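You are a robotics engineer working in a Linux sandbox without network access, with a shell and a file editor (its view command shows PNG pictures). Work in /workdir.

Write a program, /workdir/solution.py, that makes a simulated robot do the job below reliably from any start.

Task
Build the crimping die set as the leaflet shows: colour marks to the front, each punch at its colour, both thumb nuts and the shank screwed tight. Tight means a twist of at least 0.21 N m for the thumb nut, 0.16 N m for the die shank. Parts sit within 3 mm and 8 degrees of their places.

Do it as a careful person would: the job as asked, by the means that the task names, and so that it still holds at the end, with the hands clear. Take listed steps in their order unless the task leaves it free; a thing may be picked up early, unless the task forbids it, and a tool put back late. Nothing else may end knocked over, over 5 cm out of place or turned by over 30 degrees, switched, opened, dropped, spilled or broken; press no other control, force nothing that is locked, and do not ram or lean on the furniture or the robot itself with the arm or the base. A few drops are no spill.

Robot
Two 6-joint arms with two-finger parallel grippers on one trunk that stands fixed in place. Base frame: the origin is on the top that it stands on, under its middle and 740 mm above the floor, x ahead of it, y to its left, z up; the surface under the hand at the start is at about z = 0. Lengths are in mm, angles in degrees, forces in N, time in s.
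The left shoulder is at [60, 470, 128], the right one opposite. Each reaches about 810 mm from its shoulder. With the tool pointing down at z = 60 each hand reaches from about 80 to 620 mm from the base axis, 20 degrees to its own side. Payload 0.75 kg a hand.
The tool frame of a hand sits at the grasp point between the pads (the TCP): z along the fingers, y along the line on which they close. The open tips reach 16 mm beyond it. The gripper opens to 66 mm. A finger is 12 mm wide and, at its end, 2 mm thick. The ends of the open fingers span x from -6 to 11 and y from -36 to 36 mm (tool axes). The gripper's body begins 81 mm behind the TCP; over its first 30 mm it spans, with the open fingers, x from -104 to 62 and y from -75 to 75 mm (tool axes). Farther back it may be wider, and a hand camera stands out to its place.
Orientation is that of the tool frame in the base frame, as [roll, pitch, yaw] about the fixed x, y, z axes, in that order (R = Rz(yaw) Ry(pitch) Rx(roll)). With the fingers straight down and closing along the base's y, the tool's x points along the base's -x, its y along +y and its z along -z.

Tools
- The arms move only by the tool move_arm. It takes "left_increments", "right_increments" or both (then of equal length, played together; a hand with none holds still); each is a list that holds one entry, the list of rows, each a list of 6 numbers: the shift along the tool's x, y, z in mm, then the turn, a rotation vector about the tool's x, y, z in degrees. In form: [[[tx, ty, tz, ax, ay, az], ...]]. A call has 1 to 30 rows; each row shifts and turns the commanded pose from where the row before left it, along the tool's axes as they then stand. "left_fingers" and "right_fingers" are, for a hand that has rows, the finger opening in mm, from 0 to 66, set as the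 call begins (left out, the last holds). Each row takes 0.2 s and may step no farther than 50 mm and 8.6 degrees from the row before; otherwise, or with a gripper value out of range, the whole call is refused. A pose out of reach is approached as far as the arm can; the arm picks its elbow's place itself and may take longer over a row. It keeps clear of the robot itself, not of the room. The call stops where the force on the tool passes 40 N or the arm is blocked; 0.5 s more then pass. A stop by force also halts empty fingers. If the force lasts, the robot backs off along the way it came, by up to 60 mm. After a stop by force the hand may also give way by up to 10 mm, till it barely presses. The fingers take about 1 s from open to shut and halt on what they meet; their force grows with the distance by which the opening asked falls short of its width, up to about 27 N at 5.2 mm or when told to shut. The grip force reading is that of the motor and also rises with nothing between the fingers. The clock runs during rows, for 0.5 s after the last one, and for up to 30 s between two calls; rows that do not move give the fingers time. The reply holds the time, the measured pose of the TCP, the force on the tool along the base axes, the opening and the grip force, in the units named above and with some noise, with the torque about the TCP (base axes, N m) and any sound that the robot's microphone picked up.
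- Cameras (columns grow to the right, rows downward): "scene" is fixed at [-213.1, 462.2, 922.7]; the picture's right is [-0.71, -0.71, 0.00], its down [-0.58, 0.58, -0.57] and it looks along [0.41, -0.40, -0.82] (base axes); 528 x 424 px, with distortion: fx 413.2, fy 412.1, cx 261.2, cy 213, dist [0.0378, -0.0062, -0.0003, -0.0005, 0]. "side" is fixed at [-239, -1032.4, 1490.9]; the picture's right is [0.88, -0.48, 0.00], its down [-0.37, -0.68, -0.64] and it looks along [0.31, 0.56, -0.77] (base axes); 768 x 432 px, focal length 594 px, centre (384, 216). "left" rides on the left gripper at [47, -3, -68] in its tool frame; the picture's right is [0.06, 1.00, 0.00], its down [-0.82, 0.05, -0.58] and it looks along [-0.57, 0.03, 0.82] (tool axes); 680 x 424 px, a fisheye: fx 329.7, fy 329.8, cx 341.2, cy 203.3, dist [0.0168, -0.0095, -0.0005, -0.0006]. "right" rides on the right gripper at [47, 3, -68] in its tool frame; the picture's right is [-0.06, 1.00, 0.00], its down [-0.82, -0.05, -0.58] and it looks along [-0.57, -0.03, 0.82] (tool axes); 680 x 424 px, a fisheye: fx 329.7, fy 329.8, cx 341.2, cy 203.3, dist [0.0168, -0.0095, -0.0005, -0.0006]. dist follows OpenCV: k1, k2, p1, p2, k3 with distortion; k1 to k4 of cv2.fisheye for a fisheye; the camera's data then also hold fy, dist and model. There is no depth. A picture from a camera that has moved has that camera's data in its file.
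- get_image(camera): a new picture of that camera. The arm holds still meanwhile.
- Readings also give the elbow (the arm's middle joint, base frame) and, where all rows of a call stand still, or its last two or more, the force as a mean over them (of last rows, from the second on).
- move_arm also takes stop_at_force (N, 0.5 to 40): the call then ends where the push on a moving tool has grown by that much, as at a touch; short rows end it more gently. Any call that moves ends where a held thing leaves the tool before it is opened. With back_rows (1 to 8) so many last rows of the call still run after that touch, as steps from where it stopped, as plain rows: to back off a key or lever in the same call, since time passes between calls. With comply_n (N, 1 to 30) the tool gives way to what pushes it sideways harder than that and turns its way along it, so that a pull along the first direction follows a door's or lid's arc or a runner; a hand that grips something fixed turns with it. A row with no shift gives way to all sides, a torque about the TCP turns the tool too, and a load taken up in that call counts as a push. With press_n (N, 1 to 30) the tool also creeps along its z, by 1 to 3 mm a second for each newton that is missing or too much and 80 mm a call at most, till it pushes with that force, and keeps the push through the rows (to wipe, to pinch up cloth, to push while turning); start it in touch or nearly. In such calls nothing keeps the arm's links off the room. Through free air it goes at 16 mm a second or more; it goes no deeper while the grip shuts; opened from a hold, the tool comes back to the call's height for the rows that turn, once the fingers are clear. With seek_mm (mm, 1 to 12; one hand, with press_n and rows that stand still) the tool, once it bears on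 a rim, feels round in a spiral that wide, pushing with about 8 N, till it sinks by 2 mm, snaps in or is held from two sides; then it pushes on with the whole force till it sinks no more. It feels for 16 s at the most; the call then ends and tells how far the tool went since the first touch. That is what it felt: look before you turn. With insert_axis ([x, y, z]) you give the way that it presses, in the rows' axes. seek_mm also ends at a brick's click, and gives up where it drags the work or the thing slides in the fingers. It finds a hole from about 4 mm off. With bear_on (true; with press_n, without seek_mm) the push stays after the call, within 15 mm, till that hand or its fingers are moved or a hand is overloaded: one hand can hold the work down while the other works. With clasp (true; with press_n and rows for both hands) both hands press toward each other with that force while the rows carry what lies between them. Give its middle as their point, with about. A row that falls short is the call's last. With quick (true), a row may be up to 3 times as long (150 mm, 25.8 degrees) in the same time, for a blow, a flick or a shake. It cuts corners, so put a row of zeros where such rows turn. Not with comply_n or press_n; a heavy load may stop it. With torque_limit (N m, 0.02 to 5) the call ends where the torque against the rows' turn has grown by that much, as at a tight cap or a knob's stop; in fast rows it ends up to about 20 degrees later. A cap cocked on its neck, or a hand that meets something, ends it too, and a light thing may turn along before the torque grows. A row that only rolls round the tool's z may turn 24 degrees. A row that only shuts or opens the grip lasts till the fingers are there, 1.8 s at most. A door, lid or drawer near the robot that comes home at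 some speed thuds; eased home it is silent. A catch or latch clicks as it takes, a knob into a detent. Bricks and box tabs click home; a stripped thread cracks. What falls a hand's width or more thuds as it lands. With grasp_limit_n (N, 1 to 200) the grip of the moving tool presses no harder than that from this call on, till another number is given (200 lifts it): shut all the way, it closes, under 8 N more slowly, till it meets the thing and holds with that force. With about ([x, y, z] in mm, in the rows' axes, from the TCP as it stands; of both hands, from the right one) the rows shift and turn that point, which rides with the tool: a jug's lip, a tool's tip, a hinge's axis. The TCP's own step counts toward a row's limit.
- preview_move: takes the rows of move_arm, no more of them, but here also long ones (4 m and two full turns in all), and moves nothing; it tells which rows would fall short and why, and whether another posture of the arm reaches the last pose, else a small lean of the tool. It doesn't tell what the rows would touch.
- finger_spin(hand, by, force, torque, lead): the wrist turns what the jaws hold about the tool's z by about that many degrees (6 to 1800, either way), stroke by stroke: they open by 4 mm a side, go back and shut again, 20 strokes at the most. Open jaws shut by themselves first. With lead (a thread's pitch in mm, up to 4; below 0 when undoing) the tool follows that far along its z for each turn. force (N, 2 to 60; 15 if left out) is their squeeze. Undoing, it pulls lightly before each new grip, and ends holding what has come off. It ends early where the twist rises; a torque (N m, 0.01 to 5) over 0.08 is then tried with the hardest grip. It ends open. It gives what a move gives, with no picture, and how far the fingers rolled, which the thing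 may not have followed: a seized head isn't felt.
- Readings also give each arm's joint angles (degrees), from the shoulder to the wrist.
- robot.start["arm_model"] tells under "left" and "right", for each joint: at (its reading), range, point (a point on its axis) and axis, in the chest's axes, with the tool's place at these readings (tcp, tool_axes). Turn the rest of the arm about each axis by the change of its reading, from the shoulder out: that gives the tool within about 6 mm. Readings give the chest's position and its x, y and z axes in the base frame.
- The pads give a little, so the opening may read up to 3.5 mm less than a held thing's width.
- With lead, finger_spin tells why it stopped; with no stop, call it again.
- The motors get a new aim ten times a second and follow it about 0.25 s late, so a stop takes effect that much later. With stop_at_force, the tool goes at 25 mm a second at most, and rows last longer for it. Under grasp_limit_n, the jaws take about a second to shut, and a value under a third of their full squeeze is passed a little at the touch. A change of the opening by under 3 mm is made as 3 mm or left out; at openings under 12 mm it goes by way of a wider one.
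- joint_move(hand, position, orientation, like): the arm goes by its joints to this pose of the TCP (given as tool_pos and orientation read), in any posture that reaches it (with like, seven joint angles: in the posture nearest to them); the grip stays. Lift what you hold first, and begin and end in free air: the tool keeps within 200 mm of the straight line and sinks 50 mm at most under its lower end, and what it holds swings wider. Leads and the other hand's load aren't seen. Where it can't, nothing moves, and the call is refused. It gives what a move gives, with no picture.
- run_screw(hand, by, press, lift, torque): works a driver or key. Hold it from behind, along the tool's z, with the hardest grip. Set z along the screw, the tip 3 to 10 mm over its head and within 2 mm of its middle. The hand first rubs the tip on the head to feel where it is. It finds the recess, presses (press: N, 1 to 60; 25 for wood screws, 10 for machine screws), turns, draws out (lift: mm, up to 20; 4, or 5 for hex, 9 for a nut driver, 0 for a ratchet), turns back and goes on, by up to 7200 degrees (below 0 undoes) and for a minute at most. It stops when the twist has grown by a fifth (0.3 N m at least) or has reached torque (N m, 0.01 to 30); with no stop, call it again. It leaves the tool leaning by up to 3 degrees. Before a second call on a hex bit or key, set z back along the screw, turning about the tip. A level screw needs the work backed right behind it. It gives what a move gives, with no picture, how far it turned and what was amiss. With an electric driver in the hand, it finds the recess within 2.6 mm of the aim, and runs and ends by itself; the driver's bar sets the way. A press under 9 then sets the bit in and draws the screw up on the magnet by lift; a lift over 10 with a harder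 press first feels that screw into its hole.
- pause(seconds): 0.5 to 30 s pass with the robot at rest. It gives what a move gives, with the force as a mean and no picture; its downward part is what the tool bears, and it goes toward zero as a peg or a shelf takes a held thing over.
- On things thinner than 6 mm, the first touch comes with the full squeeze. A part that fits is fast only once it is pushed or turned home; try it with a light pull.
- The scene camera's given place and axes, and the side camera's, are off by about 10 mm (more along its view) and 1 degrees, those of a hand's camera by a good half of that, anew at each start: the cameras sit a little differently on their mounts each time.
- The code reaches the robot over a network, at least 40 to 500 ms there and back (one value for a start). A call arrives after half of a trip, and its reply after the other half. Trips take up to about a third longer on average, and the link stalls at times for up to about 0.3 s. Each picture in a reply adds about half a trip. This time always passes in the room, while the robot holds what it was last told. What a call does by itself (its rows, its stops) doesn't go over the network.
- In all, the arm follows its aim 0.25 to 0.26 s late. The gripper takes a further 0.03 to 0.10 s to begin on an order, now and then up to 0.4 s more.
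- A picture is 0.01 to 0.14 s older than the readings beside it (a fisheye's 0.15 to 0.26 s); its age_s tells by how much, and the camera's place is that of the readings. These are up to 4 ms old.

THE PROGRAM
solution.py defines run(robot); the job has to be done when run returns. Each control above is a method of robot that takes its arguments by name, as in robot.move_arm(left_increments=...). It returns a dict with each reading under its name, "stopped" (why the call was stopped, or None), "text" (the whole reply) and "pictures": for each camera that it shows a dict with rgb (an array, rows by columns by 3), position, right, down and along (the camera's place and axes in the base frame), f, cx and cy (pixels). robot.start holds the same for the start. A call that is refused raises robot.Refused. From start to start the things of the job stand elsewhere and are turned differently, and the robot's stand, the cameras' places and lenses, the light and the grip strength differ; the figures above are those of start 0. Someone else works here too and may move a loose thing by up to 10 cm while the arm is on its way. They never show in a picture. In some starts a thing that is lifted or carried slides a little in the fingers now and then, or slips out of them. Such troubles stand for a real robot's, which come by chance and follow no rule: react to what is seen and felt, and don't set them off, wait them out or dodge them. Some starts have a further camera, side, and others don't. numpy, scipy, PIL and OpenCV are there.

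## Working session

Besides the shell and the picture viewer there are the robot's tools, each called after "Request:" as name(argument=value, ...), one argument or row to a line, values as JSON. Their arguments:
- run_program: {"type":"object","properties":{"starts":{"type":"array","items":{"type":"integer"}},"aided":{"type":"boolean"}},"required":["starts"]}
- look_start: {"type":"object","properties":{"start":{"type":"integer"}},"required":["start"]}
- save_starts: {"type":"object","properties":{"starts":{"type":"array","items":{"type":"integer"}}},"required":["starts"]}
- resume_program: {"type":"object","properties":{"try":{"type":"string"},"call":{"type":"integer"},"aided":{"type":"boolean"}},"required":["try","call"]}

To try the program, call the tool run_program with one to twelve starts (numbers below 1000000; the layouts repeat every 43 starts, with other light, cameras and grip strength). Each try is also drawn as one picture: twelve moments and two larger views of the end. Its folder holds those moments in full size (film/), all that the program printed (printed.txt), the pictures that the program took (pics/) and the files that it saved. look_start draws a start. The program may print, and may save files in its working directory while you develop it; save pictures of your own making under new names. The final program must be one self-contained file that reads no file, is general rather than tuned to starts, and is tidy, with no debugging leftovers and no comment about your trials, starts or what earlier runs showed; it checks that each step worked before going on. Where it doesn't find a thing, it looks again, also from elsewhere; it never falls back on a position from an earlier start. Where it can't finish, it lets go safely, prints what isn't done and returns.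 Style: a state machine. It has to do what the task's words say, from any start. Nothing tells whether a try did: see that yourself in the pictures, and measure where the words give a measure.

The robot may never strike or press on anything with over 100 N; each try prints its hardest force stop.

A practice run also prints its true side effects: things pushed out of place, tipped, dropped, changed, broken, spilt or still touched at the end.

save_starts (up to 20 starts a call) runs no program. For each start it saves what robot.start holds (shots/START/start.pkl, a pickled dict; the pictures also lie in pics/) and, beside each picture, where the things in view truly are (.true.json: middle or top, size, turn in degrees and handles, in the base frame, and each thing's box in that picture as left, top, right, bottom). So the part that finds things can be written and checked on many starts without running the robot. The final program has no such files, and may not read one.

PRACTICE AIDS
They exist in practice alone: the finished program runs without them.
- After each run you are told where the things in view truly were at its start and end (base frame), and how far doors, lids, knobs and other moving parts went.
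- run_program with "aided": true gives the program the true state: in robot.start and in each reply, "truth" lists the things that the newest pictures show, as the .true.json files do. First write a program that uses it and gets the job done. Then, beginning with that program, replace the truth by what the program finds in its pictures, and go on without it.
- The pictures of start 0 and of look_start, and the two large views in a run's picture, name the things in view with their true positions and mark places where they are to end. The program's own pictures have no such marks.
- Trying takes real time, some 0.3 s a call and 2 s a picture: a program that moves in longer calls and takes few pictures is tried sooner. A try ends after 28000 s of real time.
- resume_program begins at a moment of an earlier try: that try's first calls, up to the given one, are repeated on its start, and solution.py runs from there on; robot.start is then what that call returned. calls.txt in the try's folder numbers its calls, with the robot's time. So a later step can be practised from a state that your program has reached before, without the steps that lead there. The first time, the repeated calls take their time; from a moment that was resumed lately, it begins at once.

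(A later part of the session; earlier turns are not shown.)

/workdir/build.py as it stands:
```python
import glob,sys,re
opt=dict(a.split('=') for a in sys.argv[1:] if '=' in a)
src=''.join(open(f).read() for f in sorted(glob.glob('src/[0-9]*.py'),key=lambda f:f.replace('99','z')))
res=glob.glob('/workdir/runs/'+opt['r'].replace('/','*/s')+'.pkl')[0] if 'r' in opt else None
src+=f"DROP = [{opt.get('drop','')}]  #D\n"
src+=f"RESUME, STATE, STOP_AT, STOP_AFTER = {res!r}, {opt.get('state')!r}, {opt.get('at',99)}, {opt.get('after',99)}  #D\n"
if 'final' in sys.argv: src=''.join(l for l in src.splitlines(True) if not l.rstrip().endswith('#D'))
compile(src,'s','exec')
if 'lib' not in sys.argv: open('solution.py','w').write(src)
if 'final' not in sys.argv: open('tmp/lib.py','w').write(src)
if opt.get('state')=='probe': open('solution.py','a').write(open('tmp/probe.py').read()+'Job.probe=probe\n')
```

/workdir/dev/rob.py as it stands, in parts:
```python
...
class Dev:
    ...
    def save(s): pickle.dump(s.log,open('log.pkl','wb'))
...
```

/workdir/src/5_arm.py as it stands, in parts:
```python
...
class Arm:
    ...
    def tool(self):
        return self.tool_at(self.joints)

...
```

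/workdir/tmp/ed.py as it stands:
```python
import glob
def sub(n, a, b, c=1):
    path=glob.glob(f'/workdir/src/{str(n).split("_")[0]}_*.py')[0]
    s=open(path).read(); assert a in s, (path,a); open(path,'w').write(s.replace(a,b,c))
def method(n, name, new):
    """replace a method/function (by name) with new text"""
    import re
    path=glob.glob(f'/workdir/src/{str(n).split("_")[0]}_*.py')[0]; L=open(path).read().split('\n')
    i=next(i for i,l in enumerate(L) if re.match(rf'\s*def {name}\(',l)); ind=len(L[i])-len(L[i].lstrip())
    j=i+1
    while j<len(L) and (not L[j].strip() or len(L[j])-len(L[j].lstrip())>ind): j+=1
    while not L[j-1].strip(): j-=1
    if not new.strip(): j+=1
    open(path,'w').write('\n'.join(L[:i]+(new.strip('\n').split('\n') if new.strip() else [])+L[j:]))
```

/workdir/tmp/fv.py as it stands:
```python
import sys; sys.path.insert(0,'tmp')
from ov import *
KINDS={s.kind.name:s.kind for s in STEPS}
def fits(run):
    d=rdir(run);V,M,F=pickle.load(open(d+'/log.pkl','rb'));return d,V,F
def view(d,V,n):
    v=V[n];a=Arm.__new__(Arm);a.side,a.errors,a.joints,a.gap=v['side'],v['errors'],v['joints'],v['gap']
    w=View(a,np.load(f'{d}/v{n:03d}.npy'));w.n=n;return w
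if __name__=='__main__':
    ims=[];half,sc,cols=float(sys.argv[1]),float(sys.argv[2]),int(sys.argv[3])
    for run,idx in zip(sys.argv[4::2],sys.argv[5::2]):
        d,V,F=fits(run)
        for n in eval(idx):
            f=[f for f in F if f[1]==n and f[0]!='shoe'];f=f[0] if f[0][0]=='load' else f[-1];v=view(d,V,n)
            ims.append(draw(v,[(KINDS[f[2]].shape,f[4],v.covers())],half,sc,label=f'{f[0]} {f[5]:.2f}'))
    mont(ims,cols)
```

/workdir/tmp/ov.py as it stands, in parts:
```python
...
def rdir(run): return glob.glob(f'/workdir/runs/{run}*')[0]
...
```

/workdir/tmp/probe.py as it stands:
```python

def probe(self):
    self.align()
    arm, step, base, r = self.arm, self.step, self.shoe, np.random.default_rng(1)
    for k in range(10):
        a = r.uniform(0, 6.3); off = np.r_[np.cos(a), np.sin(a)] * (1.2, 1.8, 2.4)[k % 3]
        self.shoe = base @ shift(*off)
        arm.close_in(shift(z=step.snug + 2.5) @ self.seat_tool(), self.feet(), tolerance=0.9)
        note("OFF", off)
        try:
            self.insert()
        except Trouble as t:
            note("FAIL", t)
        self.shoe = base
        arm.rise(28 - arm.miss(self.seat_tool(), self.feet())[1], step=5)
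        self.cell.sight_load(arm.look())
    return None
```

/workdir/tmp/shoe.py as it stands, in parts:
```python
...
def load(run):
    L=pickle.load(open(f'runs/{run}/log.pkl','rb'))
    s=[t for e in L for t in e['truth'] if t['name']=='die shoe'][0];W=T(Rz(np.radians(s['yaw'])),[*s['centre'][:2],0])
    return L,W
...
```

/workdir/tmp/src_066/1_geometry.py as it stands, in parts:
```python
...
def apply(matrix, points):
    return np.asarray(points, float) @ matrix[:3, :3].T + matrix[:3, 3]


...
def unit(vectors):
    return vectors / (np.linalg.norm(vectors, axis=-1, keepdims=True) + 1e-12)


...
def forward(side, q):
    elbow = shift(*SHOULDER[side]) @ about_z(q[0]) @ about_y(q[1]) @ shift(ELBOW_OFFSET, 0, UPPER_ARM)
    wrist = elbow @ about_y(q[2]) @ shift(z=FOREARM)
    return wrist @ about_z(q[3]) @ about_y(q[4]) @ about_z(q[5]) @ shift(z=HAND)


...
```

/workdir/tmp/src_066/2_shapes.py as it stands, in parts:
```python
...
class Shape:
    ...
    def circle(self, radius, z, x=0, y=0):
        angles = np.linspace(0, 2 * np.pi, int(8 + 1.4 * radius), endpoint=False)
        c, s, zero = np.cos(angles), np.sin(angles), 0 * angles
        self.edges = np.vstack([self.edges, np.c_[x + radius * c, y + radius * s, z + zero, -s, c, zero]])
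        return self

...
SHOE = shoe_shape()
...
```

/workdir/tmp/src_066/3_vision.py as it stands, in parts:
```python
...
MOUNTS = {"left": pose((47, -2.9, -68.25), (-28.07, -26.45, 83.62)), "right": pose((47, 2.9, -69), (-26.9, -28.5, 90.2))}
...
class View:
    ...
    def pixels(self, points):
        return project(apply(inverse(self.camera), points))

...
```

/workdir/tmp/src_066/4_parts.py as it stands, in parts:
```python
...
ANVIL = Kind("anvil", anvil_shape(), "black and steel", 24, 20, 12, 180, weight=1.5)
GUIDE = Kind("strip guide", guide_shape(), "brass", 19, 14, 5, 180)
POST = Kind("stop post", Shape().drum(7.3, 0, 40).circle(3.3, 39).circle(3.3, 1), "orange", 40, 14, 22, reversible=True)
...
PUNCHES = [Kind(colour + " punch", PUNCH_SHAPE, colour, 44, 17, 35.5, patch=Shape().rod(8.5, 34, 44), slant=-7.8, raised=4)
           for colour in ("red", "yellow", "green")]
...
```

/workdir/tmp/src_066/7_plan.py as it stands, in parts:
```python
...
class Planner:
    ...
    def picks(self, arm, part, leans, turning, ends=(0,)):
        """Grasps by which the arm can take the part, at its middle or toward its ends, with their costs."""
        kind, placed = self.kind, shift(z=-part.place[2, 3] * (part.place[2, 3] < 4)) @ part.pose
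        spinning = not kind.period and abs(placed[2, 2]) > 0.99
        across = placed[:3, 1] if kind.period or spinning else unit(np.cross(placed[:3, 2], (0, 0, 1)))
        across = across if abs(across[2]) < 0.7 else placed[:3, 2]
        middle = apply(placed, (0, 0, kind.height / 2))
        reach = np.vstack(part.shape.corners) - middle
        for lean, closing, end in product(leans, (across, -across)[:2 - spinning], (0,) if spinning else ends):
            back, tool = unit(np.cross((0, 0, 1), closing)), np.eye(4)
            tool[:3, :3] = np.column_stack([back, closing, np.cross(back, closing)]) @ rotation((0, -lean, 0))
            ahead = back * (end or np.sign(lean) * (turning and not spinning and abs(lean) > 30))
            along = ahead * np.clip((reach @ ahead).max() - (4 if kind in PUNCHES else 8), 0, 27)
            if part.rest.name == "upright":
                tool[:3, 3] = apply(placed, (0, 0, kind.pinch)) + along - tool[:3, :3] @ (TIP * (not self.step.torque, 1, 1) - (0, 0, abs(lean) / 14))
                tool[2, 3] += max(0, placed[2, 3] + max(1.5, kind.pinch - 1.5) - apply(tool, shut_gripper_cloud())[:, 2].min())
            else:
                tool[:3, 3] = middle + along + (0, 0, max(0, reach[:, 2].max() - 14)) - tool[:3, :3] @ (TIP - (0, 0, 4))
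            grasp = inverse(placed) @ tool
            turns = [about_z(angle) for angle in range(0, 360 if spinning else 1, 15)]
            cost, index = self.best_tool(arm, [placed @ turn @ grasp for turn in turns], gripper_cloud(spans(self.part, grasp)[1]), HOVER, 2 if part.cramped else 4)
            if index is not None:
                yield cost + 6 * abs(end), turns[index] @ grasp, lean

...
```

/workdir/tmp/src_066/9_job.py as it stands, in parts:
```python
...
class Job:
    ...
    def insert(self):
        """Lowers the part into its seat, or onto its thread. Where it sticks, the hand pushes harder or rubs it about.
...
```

View /workdir/tmp/a.png

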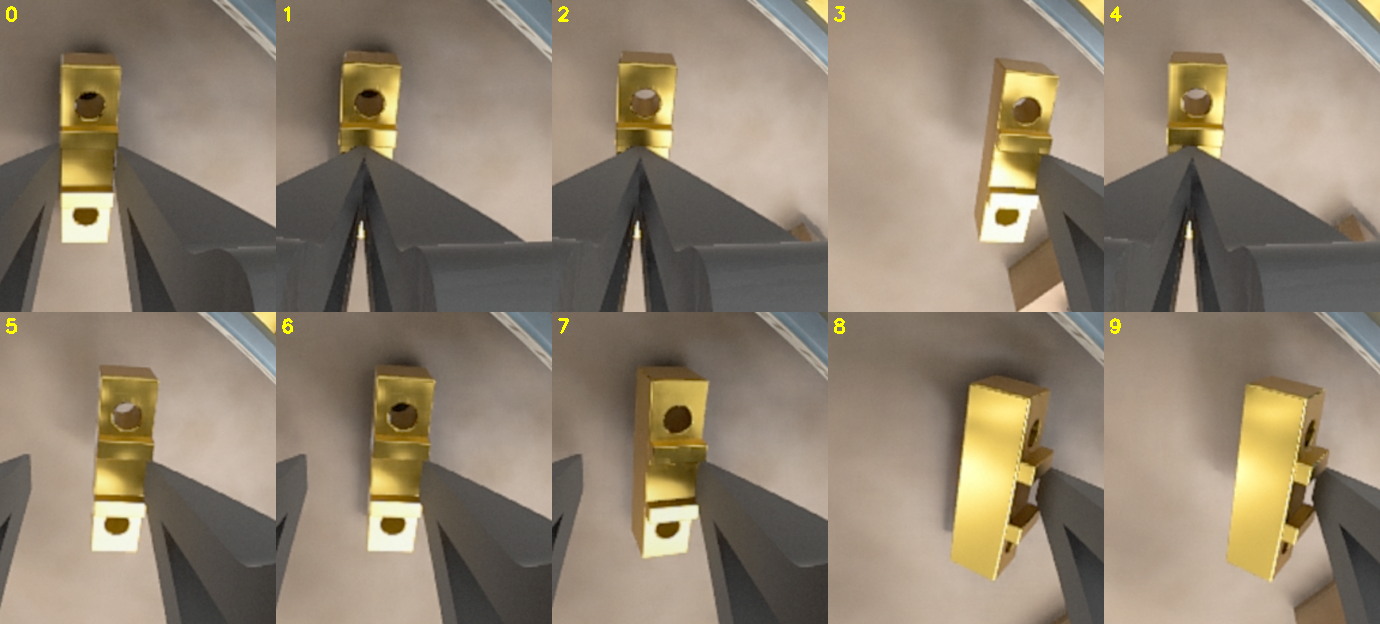

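```bash
cd /workdir && grep -v "#D$" src/4_parts.py | sed -n 1,50p && python - <<'E'
import cv2,numpy as np,glob
ims=[]
for s in (32,34,35,36):
    f=sorted(glob.glob(f'runs/066_start{s}/pics/*.png'),key=lambda f:int(f.split('/')[-1].split('_')[0]))[-1]
    im=cv2.imread(f); cv2.putText(im,f'{s} last hand picture',(5,20),0,.6,(0,255,255),2)
    g=cv2.imread(sorted(glob.glob(f'runs/066_start{s}/film/*.png'))[-1]); g=cv2.resize(g,(528,424))
    ims.append(cv2.resize(np.hstack([im,g]),None,fx=.62,fy=.62,interpolation=cv2.INTER_AREA))
cv2.imwrite('tmp/a.png',np.vstack([np.hstack(ims[:2]),np.hstack(ims[2:])]))
E
```

```text
# ---------------------------------------------------------------- the parts

@dataclass(frozen=True, eq=False)
class Rest:
    """A way in which a part lies on the table. Its frame is level, on the table under the part's middle."""
    name: str
    part: np.ndarray        # the part's pose in that frame
    shape: Shape
    patch: Shape
    yaws: tuple             # the headings that look different


@dataclass(frozen=True, eq=False)
class Kind:
    """A kind of part: how it looks, where it is pinched, and how it may be turned without a change."""
    name: str
    shape: Shape
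    colour: str
    height: float
    width: float            # across the fingers
    pinch: float            # height of the finger tips over its foot
    period: int = 0         # turn about its z after which it looks the same; 0 for a round part
    patch: Shape = None     # the piece of it that has the colour, if not all
    reversible: bool = False
    slant: float = 0.0      # of its axis, when it lies on its side
    raised: float = 0.0     # how high its foot usually is when it stands
    weight: float = 0.5     # in N

    @cached_property
    def rests(self):
        turns = [("upright", np.eye(4), self.period)]
        if self.period == 0:
            turns.append(("lying", about_y(90 + self.slant), 180 if self.reversible else 360))
        elif self.width < 30:
            turns += [("on its side", about_x(90), 360), ("on end", about_y(90), 360)]
        if not self.reversible:
            turns.append(("upside down", about_y(180), self.period))
        return [self.resting(*turn) for turn in turns]

    def resting(self, name, turned, period=0):
        """The rest in which the part, turned like this, touches the table."""
        part = shift(*-apply(turned, (0, 0, self.height / 2))) @ turned
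        return self.rest(name, shift(z=self.raised * (name == "upright") - self.shape.moved(part).bounds[:, 0, 2].min()) @ part, period)

    def rest(self, name, part, period=0):
        yaws = tuple(range(0, max(period, 1), 6 if self.width > 40 else 12))
        mirroring = self.patch and self.colour == "steel" and name == "upside down"     # only the face that looks up shows its own colour
        return Rest(name, part, self.shape.moved(part), self.patch if mirroring else (self.patch or self.shape).moved(part), yaws)

    @property
```

View /workdir/tmp/a.png

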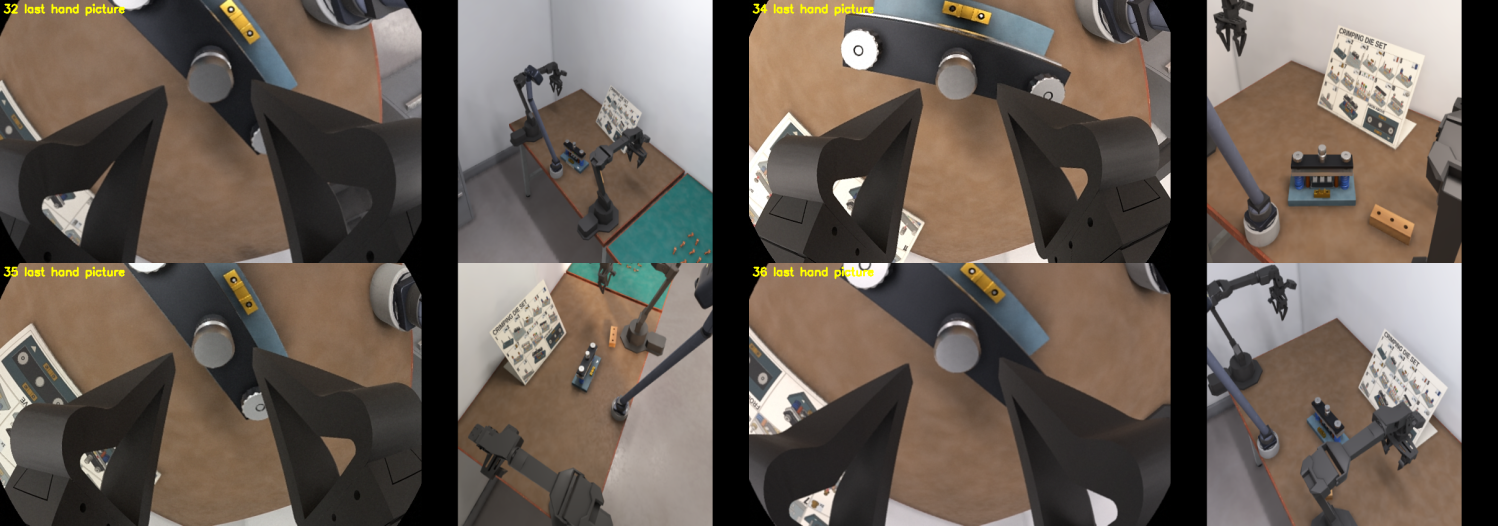

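```bash
cd /workdir && cat > tmp/e.py <<'E'
from ed import *
sub(4,'''    weight: float = 0.5     # in N
''','''    weight: float = 0.5     # in N
    beside: float = 0.0     # how far along its x it is pinched, where a finger could wedge in a channel at its middle
''')
sub(4,'''"brass", 19, 14, 5, 180)''','''"brass", 19, 14, 5, 180, beside=6)''')
sub(7,'''            along = ahead * np.clip((reach @ ahead).max() - (4 if kind in PUNCHES else 8), 0, 27)
''','''            along = ahead * np.clip((reach @ ahead).max() - (4 if kind in PUNCHES else 8), 0, 27)
            along = along if ahead.any() else back * kind.beside * abs(back @ placed[:3, 0])
''')
E
cd tmp && python e.py && cd .. && python build.py at=3
```

```text
(no output)
```

Request:
run_program(
  starts=[33,32],
  aided=true,
)

```text
start 33: the program ran to its end; ended at 334 s after 234 calls; force stops 0; side effects: none; picture: runs/068_start33/film.png
truly, at the start (base frame, mm): die shoe middle [338.0, 16.0, 63.0], turned -86.0 degrees; anvil middle [589.0, 297.0, 12.0], turned -3.0 degrees; strip guide middle [354.0, 308.0, 10.0], turned -25.0 degrees; stop post middle [302.0, 367.0, 20.0], turned 17.0 degrees; die spring middle [174.0, 217.0, 25.0], turned -65.0 degrees; guide bush middle [199.0, 410.0, 14.0], turned 165.0 degrees; strip guide middle [230.0, 24.0, 10.0], turned 37.0 degrees; stop post middle [404.0, 233.0, 20.0], turned 94.0 degrees; die spring middle [356.0, 217.0, 25.0], turned 45.0 degrees; guide bush middle [257.0, 231.0, 14.0], turned -40.0 degrees; punch plate middle [481.0, 125.0, 6.0], turned -92.0 degrees; wire punch middle [213.0, -170.0, 26.0], turned -92.0 degrees; sleeve punch middle [215.0, -87.0, 26.0], turned -92.0 degrees; trim punch middle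 [214.0, -129.0, 26.0], turned -92.0 degrees; top plate middle [449.0, -108.0, 11.0], turned -89.0 degrees; thumb nut middle [388.0, -228.0, 8.0], turned 146.0 degrees
truly, at the end (base frame, mm): die shoe middle [338.0, 16.0, 63.0], turned -86.0 degrees; anvil middle [338.0, 15.0, 34.0], turned -86.0 degrees; strip guide middle [301.0, 13.0, 32.0], turned -85.0 degrees; stop post middle [302.0, 367.0, 20.0], turned 17.0 degrees; die spring middle [174.0, 217.0, 25.0], turned -65.0 degrees; guide bush middle [199.0, 410.0, 14.0], turned 165.0 degrees; strip guide middle [376.0, 18.0, 32.0], turned 95.0 degrees; stop post middle [404.0, 233.0, 20.0], turned 94.0 degrees; die spring middle [356.0, 217.0, 25.0], turned 45.0 degrees; guide bush middle [257.0, 231.0, 14.0], turned -40.0 degrees; punch plate middle [481.0, 125.0, 6.0], turned -92.0 degrees; wire punch middle [213.0, -170.0, 26.0], turned -92.0 degrees; sleeve punch middle [215.0, -87.0, 26.0], turned -92.0 degrees; trim punch middle [214.0, -129.0, 26.0], turned -92.0 degrees; top plate middle [449.0, -108.0, 11.0], turned -89.0 degrees; thumb nut middle [388.0, -228.0, 8.0], turned 146.0 degrees
align: the left arm was stopped
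align: the shoe is not where it was
align: the shoe is not where it was
Not done: stop post, stop post, spring, spring, guide bush, guide bush, punch plate, red punch, yellow punch, green punch, top plate, thumb nut, thumb nut, shank

start 32: the program ran to its end; ended at 355 s after 220 calls; force stops 0; side effects: none; picture: runs/068_start32/film.png
truly, at the start (base frame, mm): die shoe middle [170.0, -4.0, 63.0], turned -80.0 degrees; anvil middle [348.0, 366.0, 12.0], turned -35.0 degrees; strip guide middle [605.0, 359.0, 10.0], turned 85.0 degrees; stop post middle [208.0, 187.0, 20.0], turned 120.0 degrees; die spring middle [287.0, 114.0, 25.0], turned 22.0 degrees; guide bush middle [259.0, 233.0, 14.0], turned -72.0 degrees; strip guide middle [349.0, 122.0, 10.0], turned -11.0 degrees; stop post middle [307.0, 433.0, 20.0], turned 127.0 degrees; die spring middle [538.0, 294.0, 25.0], turned 174.0 degrees; guide bush middle [277.0, 332.0, 14.0], turned 165.0 degrees; punch plate middle [470.0, 117.0, 6.0], turned -105.0 degrees; wire punch middle [201.0, -281.0, 26.0], turned -118.0 degrees; sleeve punch middle [241.0, -207.0, 26.0], turned -118.0 degrees; trim punch middle [221.0, -244.0, 26.0], turned -118.0 degrees; top plate middle [455.0, -159.0, 11.0], turned 65.0 degrees; thumb nut middle [358.0, -174.0, 8.0], turned -79.0 degrees
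truly, at the end (base frame, mm): die shoe middle [170.0, -4.0, 63.0], turned -80.0 degrees; anvil middle [170.0, -4.0, 34.0], turned -80.0 degrees; strip guide middle [132.0, -11.0, 32.0], turned 100.0 degrees; stop post middle [208.0, 187.0, 20.0], turned 120.0 degrees; die spring middle [287.0, 114.0, 25.0], turned 22.0 degrees; guide bush middle [259.0, 233.0, 14.0], turned -72.0 degrees; strip guide middle [207.0, 2.0, 32.0], turned -80.0 degrees; stop post middle [307.0, 433.0, 20.0], turned 127.0 degrees; die spring middle [538.0, 294.0, 25.0], turned 174.0 degrees; guide bush middle [277.0, 332.0, 14.0], turned 165.0 degrees; punch plate middle [470.0, 117.0, 6.0], turned -105.0 degrees; wire punch middle [201.0, -281.0, 26.0], turned -118.0 degrees; sleeve punch middle [241.0, -207.0, 26.0], turned -118.0 degrees; trim punch middle [221.0, -244.0, 26.0], turned -118.0 degrees; top plate middle [455.0, -159.0, 11.0], turned 65.0 degrees; thumb nut middle [358.0, -174.0, 8.0], turned -79.0 degrees
Not done: stop post, stop post, spring, spring, guide bush, guide bush, punch plate, red punch, yellow punch, green punch, top plate, thumb nut, thumb nut, shank
```

```bash
cd /workdir && for s in 33 32; do echo "--- $s"; awk '/plan strip guide/{f=1} f' runs/068_start$s/notes.txt | grep -v "^== \|   close" | cut -c1-190; done
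```

```text
--- 33
plan strip guide upright [366.2 301.4] left 5.09 None [309.8   7.6  22. ] [-62.3  39.   67.5   3.7  76.7  24.7]
  part 42 strip guide upright 0.90 0.92 111 [-0.3 -0.9  1.4 -0.2  0.5 -0. ]
  part 43 strip guide upright 0.89 0.83 106 [1.1 0.6 0.1 0.2 0.  0.3]
   lower g0.3/10.7:1 g0.3/5.2:2 g0.5/2.7:1 g0.6/0.8:1
  gap [2.9 5.9 3.6 0.9 0.4 3. ] 13.20 14.00 25.40 [-0.6  0.4 -0.  -0.2  0.   0.1]
  load 44 1.34 0.75 1.34 0.75 97 [-1.3 -0.1  0.5  0.6 -1.2  0.5]
  load 45 1.21 0.75 1.21 0.75 92 [-0.2 -0.   0.7 -0.3 -0.4 -0.4]
  shoe 45 0.76 259 [ 0.7 -0.1  0.1 -0.2  0.3  0.2]
  load 46 1.36 0.78 1.36 0.78 95 [-0.  -0.   0.  -0.  -0.1 -0.1]
  shoe 46 0.71 184 [-1.2 -0.6 -1.1 -0.1  0.2 -0. ]
   lower g0.6/15.8:1 g0.3/13.2:0 g0.6/11.5:0 g0.7/4.7:2 g0.4/2.9:8 g0.7/2.2:8 g0.8/2.2:13
  load 47 1.36 0.77 1.36 0.77 88 [-0.   0.   0.  -0.4 -1.6 -0. ]
  left 1.07 -0.65
  shoe 48 0.79 251 [ 0.4  0.4  0.3 -0.1  0.6  0. ]
  seated 48 strip guide 0.81 103 [ 1.  -0.  -2.   1.3 -1.4]
plan strip guide upright [240.2  20. ] left 5.26 None [385.3  12.2  22. ] [-55.2  47.9  51.    3.7  84.2  31.6]
  part 49 strip guide upright 0.80 0.91 111 [-0.8  0.7 -0.9  0.2 -0.3  0.6]
  part 50 strip guide upright 0.86 0.86 106 [-0.1  0.  -0.8  0.2  0.3 -0.2]
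   lower g1.1/12.0:1 g0.6/6.5:3 g0.3/3.0:2 g0.7/0.6:1
  gap [3.4 6.9 3.7 0.9 0.8 3. ] 13.20 14.00 25.80 [ 1.  -0.5  0.3  0.1  0.2  0.1]
  load 51 1.30 0.72 1.30 0.72 98 [-0.3 -0.1  0.4  0.1 -1.1 -0.1]
  load 52 1.19 0.76 1.19 0.76 98 [ 0.  -0.   0.  -0.3 -0.2  0.1]
  shoe 52 0.25 339 [-17.3  -0.7  -3.5   0.2   4.3  -0.6]
TROUBLE the shoe is not where it was
  shoe again 53 0.85 228 [21.3 14.5 24.8  3.2 -3.4 -0.4]
  load 54 1.39 0.76 1.39 0.76 98 [-0.  -0.  -0.   0.1  0.   0.2]
  shoe 54 0.15 272 [ -2.5 -12.2   1.8  -4.2   0.4  -1.6]
TROUBLE the shoe is not where it was
  shoe again 55 0.57 381 [-22.8 -13.7  -2.2   0.4   3.2   0.7]
  load 56 1.28 0.77 1.28 0.77 96 [ 0.  -0.   0.1 -0.3 -0.1 -0.1]
  shoe 56 0.81 347 [-5.5 -2.5 -7.4 -0.1  2.2 -0.8]
  load 57 1.37 0.79 1.37 0.79 97 [ 0.  -0.  -0.1  0.8  0.1  0. ]
  shoe 57 0.51 197 [ 8.3  0.2  6.1 -0.7 -3.3  1.3]
   lower n1.0/19.0:-0 n0.1/15.8:0 g0.5/14.7:1 g1.1/12.9:1 g0.9/9.1:1 g1.2/6.6:2 g1.1/4.5:5 g1.3/4.5:8 g1.7/4.5:12
  load 58 1.33 0.76 1.33 0.76 92 [ 0.  -0.  -0.1  0.   0.1 -0.1]
  left 1.64 1.56
  shoe 59 0.81 307 [-0.7  1.8  0.6  0.6  0.5 -0.7]
  seated 59 strip guide 0.83 105 [ 1.   0.1 -1.3  1.1 -0.6]
--- 32
plan strip guide upright [350.  122.6] left 5.10 None [207.2   3.4  22. ] [-72.6  31.6  79.9  -0.   68.3   9.9]
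  part 39 strip guide upright 0.90 0.92 106 [ 0.5 -0.3  0.3  0.1  0.1  0.5]
  part 40 strip guide upright 0.88 0.85 106 [ 0.2  0.4  0.3  0.5  0.2 -0.1]
   lower g0.1/12.9:2 g0.3/6.0:2 g0.2/2.4:2 g0.4/0.9:2
  gap [2.9 6.8 4.5 1.1 1.  2.4] 13.20 14.00 33.20 [-0.1  0.4 -0.3 -0.   0.3 -0. ]
  load 41 1.37 0.78 1.37 0.78 90 [-0.4  0.   0.8  0.4 -1.4  0.2]
  load 42 1.27 0.73 1.27 0.73 90 [-0.1  0.   0.3 -0.2 -0.4  0. ]
  shoe 42 0.72 285 [-0.1  0.2  0.3 -0.1  0.2 -0. ]
  load 43 1.39 0.82 1.39 0.82 90 [ 0.  -0.  -0.  -0.   0.  -0.1]
  shoe 43 0.65 181 [ 0.   0.3  0.1  0.5  0.1 -0.1]
   lower g0.9/15.9:0 g0.7/12.7:1 g0.1/11.7:1 g0.3/5.4:2 g0.6/2.6:5 g0.6/2.4:7 g0.7/2.2:7 g0.9/1.6:12
  load 44 1.26 0.68 1.26 0.68 88 [-0.2  0.  -0.1 -0.2 -1.1 -0.3]
  left 1.19 -1.22
  shoe 45 0.69 213 [ 0.1 -0.4  0.2  0.2  0.3 -0.1]
  seated 45 strip guide 0.81 101 [ 0.4  0.2 -0.8  0.8  1.3]
plan strip guide upright [605.3 360.4] left 13.11 None [132.5  -9.8  22. ] [-81.4  38.5  68.6  -0.2  82.7   1.3]
  part 46 strip guide upright 0.87 0.86 111 [ 0.3  1.2  0.8 -0.   0.1  0.4]
  part 47 strip guide upright 0.90 0.80 106 [0.1 0.3 0.1 0.1 0.2 0.1]
   lower g0.4/11.9:1 g0.8/6.2:2 g1.0/3.1:2 g0.9/-0.9:2
  gap [2.9 8.2 2.1 1.3 0.4 2.7] 13.50 14.00 33.10 [ 0.8 -1.   1.3 -0.   0.1 -0. ]
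  load 48 1.30 0.64 1.30 0.64 105 [-0.5  0.1  0.5 -0.4 -1.  -0.3]
  load 49 1.27 0.64 1.27 0.64 103 [-0.   0.1 -0.  -0.1  0.5  0.3]
  shoe 49 0.73 306 [-0.1 -0.3  1.  -0.5 -0.1  0.1]
  load 50 1.18 0.61 1.18 0.61 103 [ 0.1 -0.  -0.2  0.1  0.2 -0. ]
  shoe 50 0.63 246 [ 0.1  0.1  0.6 -0.2 -0.1 -0.1]
   lower g1.1/15.0:-0 g0.9/13.2:0 g0.4/9.5:0 g0.4/8.4:1 g0.8/5.5:1 g0.5/2.3:1 g0.8/1.6:7 g0.9/1.5:10
  load 51 1.31 0.74 1.31 0.74 98 [-0.2 -0.2  0.2  0.8 -0.1 -0. ]
  left 1.18 -1.72
  shoe 52 0.70 296 [-0.1  0.1  0.5 -0.2  0.2 -0.2]
  seated 52 strip guide 0.82 105 [ 0.6 -0.4  0.2  0.8  1.4]
```

```bash
cd /workdir && awk '/plan anvil/{f=1} f' runs/068_start33/notes.txt | cut -c1-170 | grep -n "==\|STOP\|TROU\|LOST\|shoe" | head -60; cat > tmp/t98.py <<'E'
import sys; sys.path.insert(0,'tmp')
from fv import *
d,V,F=fits('068_start33')
ims=[]
shoe=[f for f in F if f[1]==48 and f[0]=='shoe'][0][4]
for n in (52,53,54,55,56,57):
    v=view(d,V,n); print(n,V[n]['t'],v.joints.round(1),v.tool[:3,3].round(0),V[n]['gap'])
    im=np.ascontiguousarray(v.rgb.astype(np.uint8))
    for p in v.pixels(apply(shoe,SHOE.edges[:,:3])): cv2.circle(im,(int(p[0]),int(p[1])),1,(255,0,0),-1)
    cv2.putText(im,str(n),(5,20),0,0.7,(255,255,0),2)
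    ims.append(cv2.resize(im,None,fx=.8,fy=.8,interpolation=cv2.INTER_AREA))
from PIL import Image
Image.fromarray(np.vstack([np.hstack(ims[:3]),np.hstack(ims[3:])])).save('tmp/a.png')
E
python tmp/t98.py
```

```text
2:== approach t=113 calls=69
7:== grasp t=154 calls=77
10:== lift t=159 calls=82
12:== align t=162 calls=85
14:  shoe 35 0.80 140 [-0.4 -0.  -1.4  0.3  0.3 -0.3]
15:STOPPED left move_arm stopped in row 6 (left hand): the held thing left the tool; the commanded pose is now the measured one []
16:TROUBLE the left arm was stopped
17:== recover t=168 calls=88
18:LOST anvil [348.9   8.1  62.8] [ 1.8  1.  62.8]
19:== choose t=178 calls=98
20:== search t=178 calls=98
21:on shoe anvil [37, 38, 39, 40, 41] [('upright', 0.81, array([ 0.5,  0.3, 34.1]), array([-0., -0.,  1.]))]
22:== next_step t=206 calls=112
23:== choose t=206 calls=112
25:== approach t=206 calls=112
30:== grasp t=220 calls=122
33:== lift t=225 calls=127
35:== align t=227 calls=130
37:  shoe 45 0.76 259 [ 0.7 -0.1  0.1 -0.2  0.3  0.2]
40:  shoe 46 0.71 184 [-1.2 -0.6 -1.1 -0.1  0.2 -0. ]
42:== insert t=242 calls=143
46:== release t=247 calls=151
47:== verify t=253 calls=156
48:  shoe 48 0.79 251 [ 0.4  0.4  0.3 -0.1  0.6  0. ]
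50:== next_step t=253 calls=157
51:== choose t=253 calls=157
53:== approach t=253 calls=157
58:== grasp t=267 calls=171
61:== lift t=272 calls=176
63:== align t=274 calls=179
65:  shoe 52 0.25 339 [-17.3  -0.7  -3.5   0.2   4.3  -0.6]
66:TROUBLE the shoe is not where it was
67:== recover t=278 calls=181
68:  shoe again 53 0.85 228 [21.3 14.5 24.8  3.2 -3.4 -0.4]
69:== align t=282 calls=185
71:  shoe 54 0.15 272 [ -2.5 -12.2   1.8  -4.2   0.4  -1.6]
72:TROUBLE the shoe is not where it was
73:== recover t=287 calls=187
74:  shoe again 55 0.57 381 [-22.8 -13.7  -2.2   0.4   3.2   0.7]
75:== align t=292 calls=191
77:  shoe 56 0.81 347 [-5.5 -2.5 -7.4 -0.1  2.2 -0.8]
80:  shoe 57 0.51 197 [ 8.3  0.2  6.1 -0.7 -3.3  1.3]
82:== insert t=320 calls=218
86:== release t=328 calls=228
87:== verify t=334 calls=233
88:  shoe 59 0.81 307 [-0.7  1.8  0.6  0.6  0.5 -0.7]
90:== next_step t=334 calls=234
91:== choose t=334 calls=234
52 277.9 [-55.4  54.5  18.5   4.5 111.5  31.5] [386.  15. 146.] 13.2
53 282.5 [-53.8  37.6  32.7   3.8 113.2  66.6] [367.  63. 235.] 13.2
54 287.3 [-55.1  63.2  16.2   4.3 104.8  32.2] [403.  -5.  70.] 13.2
55 292.1 [-56.9  38.6  31.2   4.  113.4  23.5] [347.  44. 233.] 13.2
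56 295.7 [-55.3  55.   17.3   4.3 112.   31.4] [386.  15. 147.] 13.2
57 304.3 [-55.6  48.7  46.9   5.2  90.9  31.8] [382.  22.  58.] 13.2
```

View /workdir/tmp/a.png

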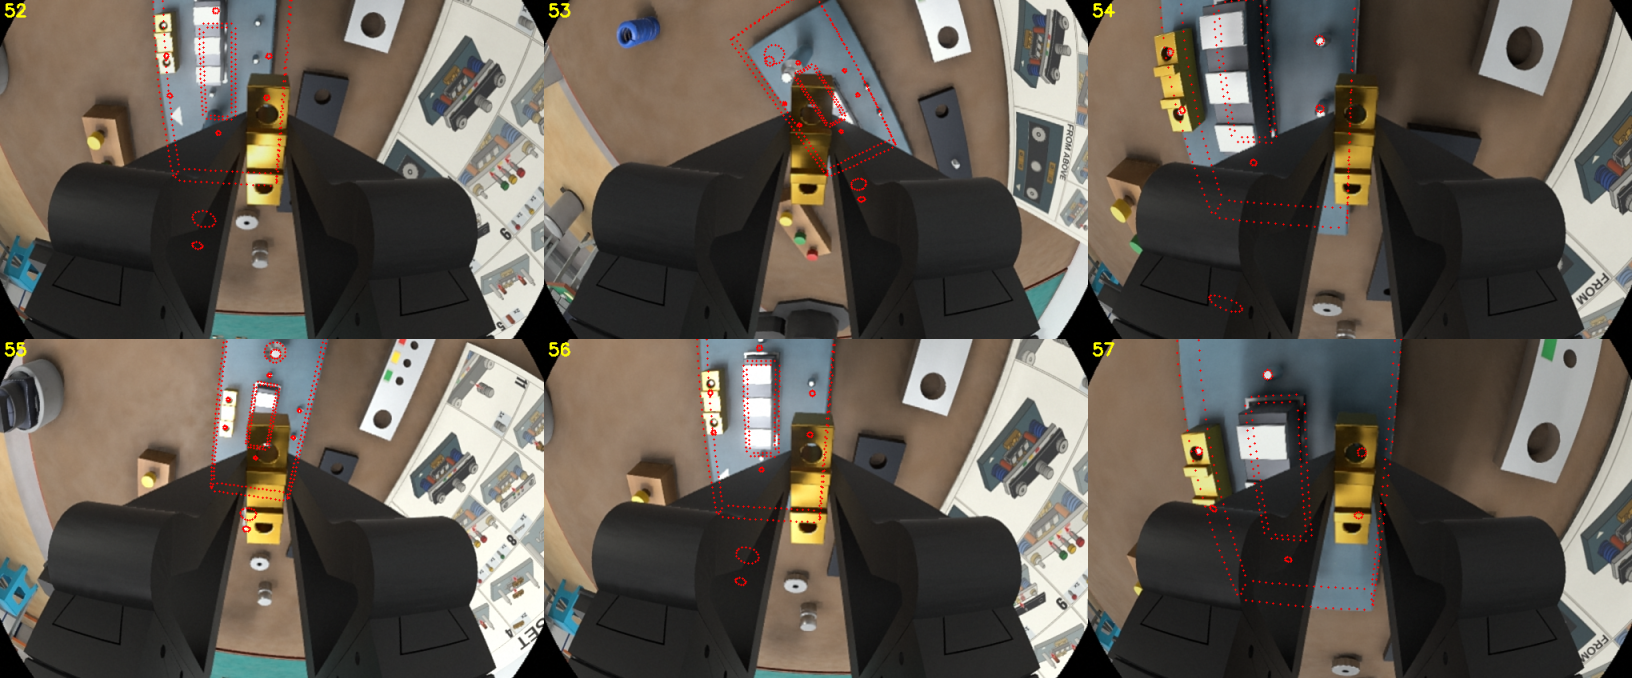

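```bash
cd /workdir && grep -n "MOVES" src/*.py | cut -c1-260; cat > tmp/t99.py <<'E'
import sys,json,glob; sys.path.insert(0,'tmp')
from ov import *
run=sys.argv[1]
d=rdir(run);V,M,F=pickle.load(open(d+'/log.pkl','rb'))
fs=sorted(glob.glob(d+'/pics/*.json'),key=lambda f:int(f.split('/')[-1].split('_')[0]))
fs=[f for f in fs if not f.split('/')[-1].startswith('000') and 'true' not in f]
print(len(V),len(fs), json.load(open(fs[0])).keys())
for n,(v,f) in enumerate(zip(V,fs)):
    j=json.load(open(f)); cam=forward(v['side'],v['joints'])@MOUNTS[v['side']]
    if n>=int(sys.argv[2]): print(n,v['t'],j.get('age_s'),(np.array(j['position'])-cam[:3,3]).round(1),np.degrees(np.arccos(np.clip(np.dot(unit(np.array(j['along'])),cam[:3,2]),-1,1))).round(2))
for m in M:
    try:
        if 272<m['t']<297: print({k:(np.round(x,1) if not isinstance(x,(str,dict,type(None))) else x) for k,x in m.items()})
    except Exception as e: print(m); break
E
python tmp/t99.py 068_start33 44; grep -c "shoe is not where" runs/0[3-6]*/printed.txt | grep -v ":0"
```

```text
src/5_arm.py:77:        np.save(f"v{view.n:03d}.npy", view.rgb); pickle.dump((VIEWS, MOVES, FITS), open("log.pkl", "wb"))  #D
src/5_arm.py:109:            MOVES.append((self.side, self.t, before, self.aim, self.joints, self.force, self.gap, self.grip, len(rows), self.aim_known))  #D
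src/5_arm.py:121:        MOVES.append((self.side, self.t, self.joints, self.aim, self.joints, self.force, self.gap, self.grip, 0, self.aim_known))  #D
src/5_arm.py:292:VIEWS, MOVES, CALLS, FITS = [], [], [0], []  #D
60 60 dict_keys(['position', 'right', 'down', 'along', 'f', 'cx', 'cy', 'fy', 'dist', 'model', 'age_s'])
44 227.4 0.255 [-0.2  0.6  0.3] 0.06
45 231.6 0.234 [-0.4  0.8 -0.5] 0.04
46 234.9 0.242 [-0.1  0.4 -0.4] 0.08
47 247.4 0.245 [-0.2  0.4  0.1] 0.04
48 253.2 0.245 [-0.5  0.2 -0.1] 0.06
49 257.4 0.237 [-0.2  0.4  0.2] 0.02
50 260.0 0.244 [-0.2  0.3  0.1] 0.04
51 274.5 0.257 [-0.2  0.2  0.1] 0.03
52 277.9 0.242 [0.1 0.3 0.8] 0.1
53 282.5 0.232 [-0.2  0.4 -0.1] 0.06
54 287.3 0.259 [-0.2  0.4  0.3] 0.04
55 292.1 0.256 [-0.4  0.5 -0.1] 0.03
56 295.7 0.23 [-0.3  0.4  1. ] 0.16
57 304.3 0.253 [ 0.2  0.3 -0.1] 0.04
58 327.7 0.238 [-0.7  0.5  0.1] 0.07
59 333.8 0.257 [-0.5  0.4 -0.2] 0.06
('left', 0.8, array([-51. ,  11.9,  71.5,   0. ,  97.6, -50.7]), array([-50.9,  10.9,  71. ,   0.1,  97.8, -50.7]), array([-51. ,  11.9,  71.5,   0. ,  97.6, -50.7]), array([ 1.4, -1.5,  1.4]), 66.0, 0.1, 0, True)
runs/036_start12/printed.txt:5
runs/040_start6/printed.txt:1
runs/068_start33/printed.txt:2
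```

```bash
cd /workdir && python - <<'E'
import sys,json,glob; sys.path.insert(0,'tmp')
from ov import *
d=rdir('068_start33');V,M,F=pickle.load(open(d+'/log.pkl','rb'))
np.set_printoptions(suppress=True,linewidth=200)
for i,m in enumerate(M):
    if 272<m[1]<300: print(m[1],'dt %.1f'%(m[1]-M[i-1][1]),'rows',m[8],'aim',m[3].round(1),'q',m[4].round(1),'F',m[5])
print(pickle.load(open(d+'/cal.pkl','rb'))[1]['left'].round(1))
E
grep -v "#D$" src/1_geometry.py | sed -n '/kinematics/,$p'; sed -n '/^def route/,/^def view/p' src/6_bench.py; sed -n '/^def joint_room/,/^$/p' src/*.py
```

```text
272.2 dt 1.8 rows 4 aim [-68.5  32.7  82.9   3.9  66.9  74.7] q [-68.8  33.   83.2   3.8  67.1  74.7] F [-0.1 -1.6  5.5]
273.1 dt 0.9 rows 2 aim [-68.5  30.5  81.7   3.9  68.4  74.7] q [-68.8  32.4  82.8   3.9  68.4  74.6] F [-0.6 -0.9 -3.1]
274.5 dt 1.4 rows 4 aim [-68.5  28.   79.    3.9  73.7  74.7] q [-68.7  30.1  79.9   3.8  73.6  74.8] F [-0.4 -0.1 -2.6]
277.9 dt 3.4 rows 13 aim [-55.   53.8  15.5   4.4 113.   31.5] q [-55.4  54.5  18.5   4.5 111.5  31.5] F [ 3.  -4.7 -0.8]
279.4 dt 1.5 rows 4 aim [-55.   53.8  15.5   4.4 113.   31.5] q [-55.4  54.5  18.7   4.5 111.5  31.6] F [ 3.6 -3.8 -0.1]
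280.3 dt 0.9 rows 0 aim [-55.4  53.   17.8   4.5 111.8  31.7] q [-55.4  54.9  16.8   4.6 112.6  31.6] F [ 1.6 -2.9  0.1]
282.5 dt 2.2 rows 8 aim [-53.5  36.4  31.    3.7 113.5  67. ] q [-53.8  37.6  32.7   3.8 113.2  66.6] F [-1.9  2.8 -4.1]
287.3 dt 4.8 rows 14 aim [-55.2  61.7  16.5   4.2 104.1  32.2] q [-55.1  63.2  16.2   4.3 104.8  32.2] F [-1.1  2.7 -0.7]
288.9 dt 1.6 rows 4 aim [-55.2  61.7  16.5   4.2 104.1  32.2] q [-55.1  63.6  15.3   4.3 105.2  32.3] F [-1.8  2.1 -1.5]
289.7 dt 0.8 rows 0 aim [-55.1  61.7  14.9   4.3 104.9  32.3] q [-55.1  64.   12.6   4.4 106.3  32. ] F [-0.5  2.2 -0.2]
292.1 dt 2.4 rows 9 aim [-56.9  37.4  29.2   3.7 114.3  23.3] q [-56.9  38.6  31.2   4.  113.4  23.5] F [ 5.2 -6.9  1.6]
295.7 dt 3.6 rows 7 aim [-55.   53.2  16.7   4.4 112.4  31.9] q [-55.3  55.   17.3   4.3 112.   31.4] F [ 1.3 -3.  -1.6]
298.1 dt 2.4 rows 8 aim [-55.8  46.5  45.1   5.3  92.4  32.2] q [-55.5  46.9  46.9   5.   92.1  31.8] F [-4.5  6.3 -1.4]
299.3 dt 1.2 rows 3 aim [-55.9  49.6  43.7   5.5  91.7  32.2] q [-55.6  50.2  44.4   5.4  91.8  32. ] F [-5.1  7.2  0.2]
[ 0.3 -0.3 -0.5 -3.7 -2.3 -0.   2.6  2.6 -8.3  0.   0.   0.2  3.4  2.  -0.6]
# ---------------------------------------------------------------- kinematics

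SHOULDER = {"left": np.array([60, 470, 128.0]), "right": np.array([60, -470, 128.0])}
JOINT_SIGNS = {"left": np.array([-1, 1, 1, -1, 1, -1]), "right": np.ones(6)}
JOINT_LOW = np.array([-150, -95, 14, -120, 10, -168])
JOINT_HIGH = np.array([150, 67, 165, 120, 120, 168])
ELBOW_OFFSET, UPPER_ARM, FOREARM, HAND = 60.0, 300.0, 300.0, 199.75


def forward(side, q):
    elbow = shift(*SHOULDER[side]) @ about_z(q[0]) @ about_y(q[1]) @ shift(ELBOW_OFFSET, 0, UPPER_ARM)
    wrist = elbow @ about_y(q[2]) @ shift(z=FOREARM)
    return wrist @ about_z(q[3]) @ about_y(q[4]) @ about_z(q[5]) @ shift(z=HAND)


def backward(side, tool):
    """Joint angles of a tool pose; a pose beyond reach gives the stretched arm."""
    x, y, z = tool[:3, 3] - HAND * tool[:3, 2] - SHOULDER[side]
    out, upper = np.hypot(x, y), np.hypot(ELBOW_OFFSET, UPPER_ARM)
    bend = np.arccos(np.clip((out ** 2 + z ** 2 - upper ** 2 - FOREARM ** 2) / (2 * upper * FOREARM), -1, 1))
    crook = np.arctan2(ELBOW_OFFSET, UPPER_ARM)
    lift = np.arctan2(out, z) - np.arctan2(FOREARM * np.sin(bend), upper + FOREARM * np.cos(bend)) - crook
    q1, q2, q3 = np.degrees([np.arctan2(y, x), lift, bend + crook])
    rest = (rotation((0, 0, q1)) @ rotation((0, q2 + q3, 0))).T @ tool[:3, :3]
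    wrist = np.arctan2(rest[1, 2], rest[0, 2]), np.arccos(np.clip(rest[2, 2], -1, 1)), np.arctan2(rest[2, 1], -rest[2, 0])
    return np.r_[q1, q2, q3, np.degrees(wrist)]


def joint_room(q):
    """How far the joints are from their nearest limit."""
    return min((q - JOINT_LOW).min(), (JOINT_HIGH - q).min())


def route(arm, goal, obstacles, cloud):
    """Joint waypoints from where the arm is to the goal: up, across and down, ahead around the mast if need be."""
    start, end = arm.joints, arm.joints_for(goal)
    ends = [(tool[:3, 3], free_space(obstacles, cloud, tool) - 4) for tool in (arm.tool, goal)]

    def spare(q):
        tool = arm.tool_at(q)
        needed = min([TRAVEL_MARGIN] + [space + 0.15 * norm(tool[:3, 3] - place) for place, space in ends])
        return free_space(obstacles, cloud, tool) - needed

    def least_spare(path):
        least = np.inf
        for a, b in zip([start] + path, path):
            for q in np.linspace(a, b, 2 + int(abs(a - b) @ (8, 8, 6, 3, 3, 2) / 20))[1:]:
                least = min(least, spare(q))
                if least < best[0]:
                    return least
        return least

    def paths():
        if abs(start - end).max() < 25:
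            yield [end]
        for height in (130, 165, 200, 240, 290):
            yield [raised(arm, start, height), raised(arm, end, height), end]
        for ahead, height in product((45, 100, 170), (130, 165, 200, 240)):
            leads = [[[], [raised(arm, q, height)], [raised(arm, q, 0, ahead)]] for q in (start, end)]
            for first, last in product(*leads):
                yield first + [raised(arm, start, height, ahead), raised(arm, end, height, ahead)] + last + [end]
        chance = np.random.default_rng(0)
        for scatter in np.linspace(5, 35, 40):
            up, over = raised(arm, start, 240), raised(arm, end, 240)
            yield [up, np.clip((up + over) / 2 + scatter * chance.normal(size=6), JOINT_LOW, JOINT_HIGH), over, end]

    best = -14.0, None
    for path in paths():
        best = max(best, (least_spare(path), path), key=lambda option: option[0])
        if best[0] >= 0:
            break
    if best[1] is None:
        raise Trouble(f"no clear way for the {arm.side} arm")
    return best[1]


def viewpoints(arm, target, distances, leans):
def joint_room(q):
    """How far the joints are from their nearest limit."""
    return min((q - JOINT_LOW).min(), (JOINT_HIGH - q).min())
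```

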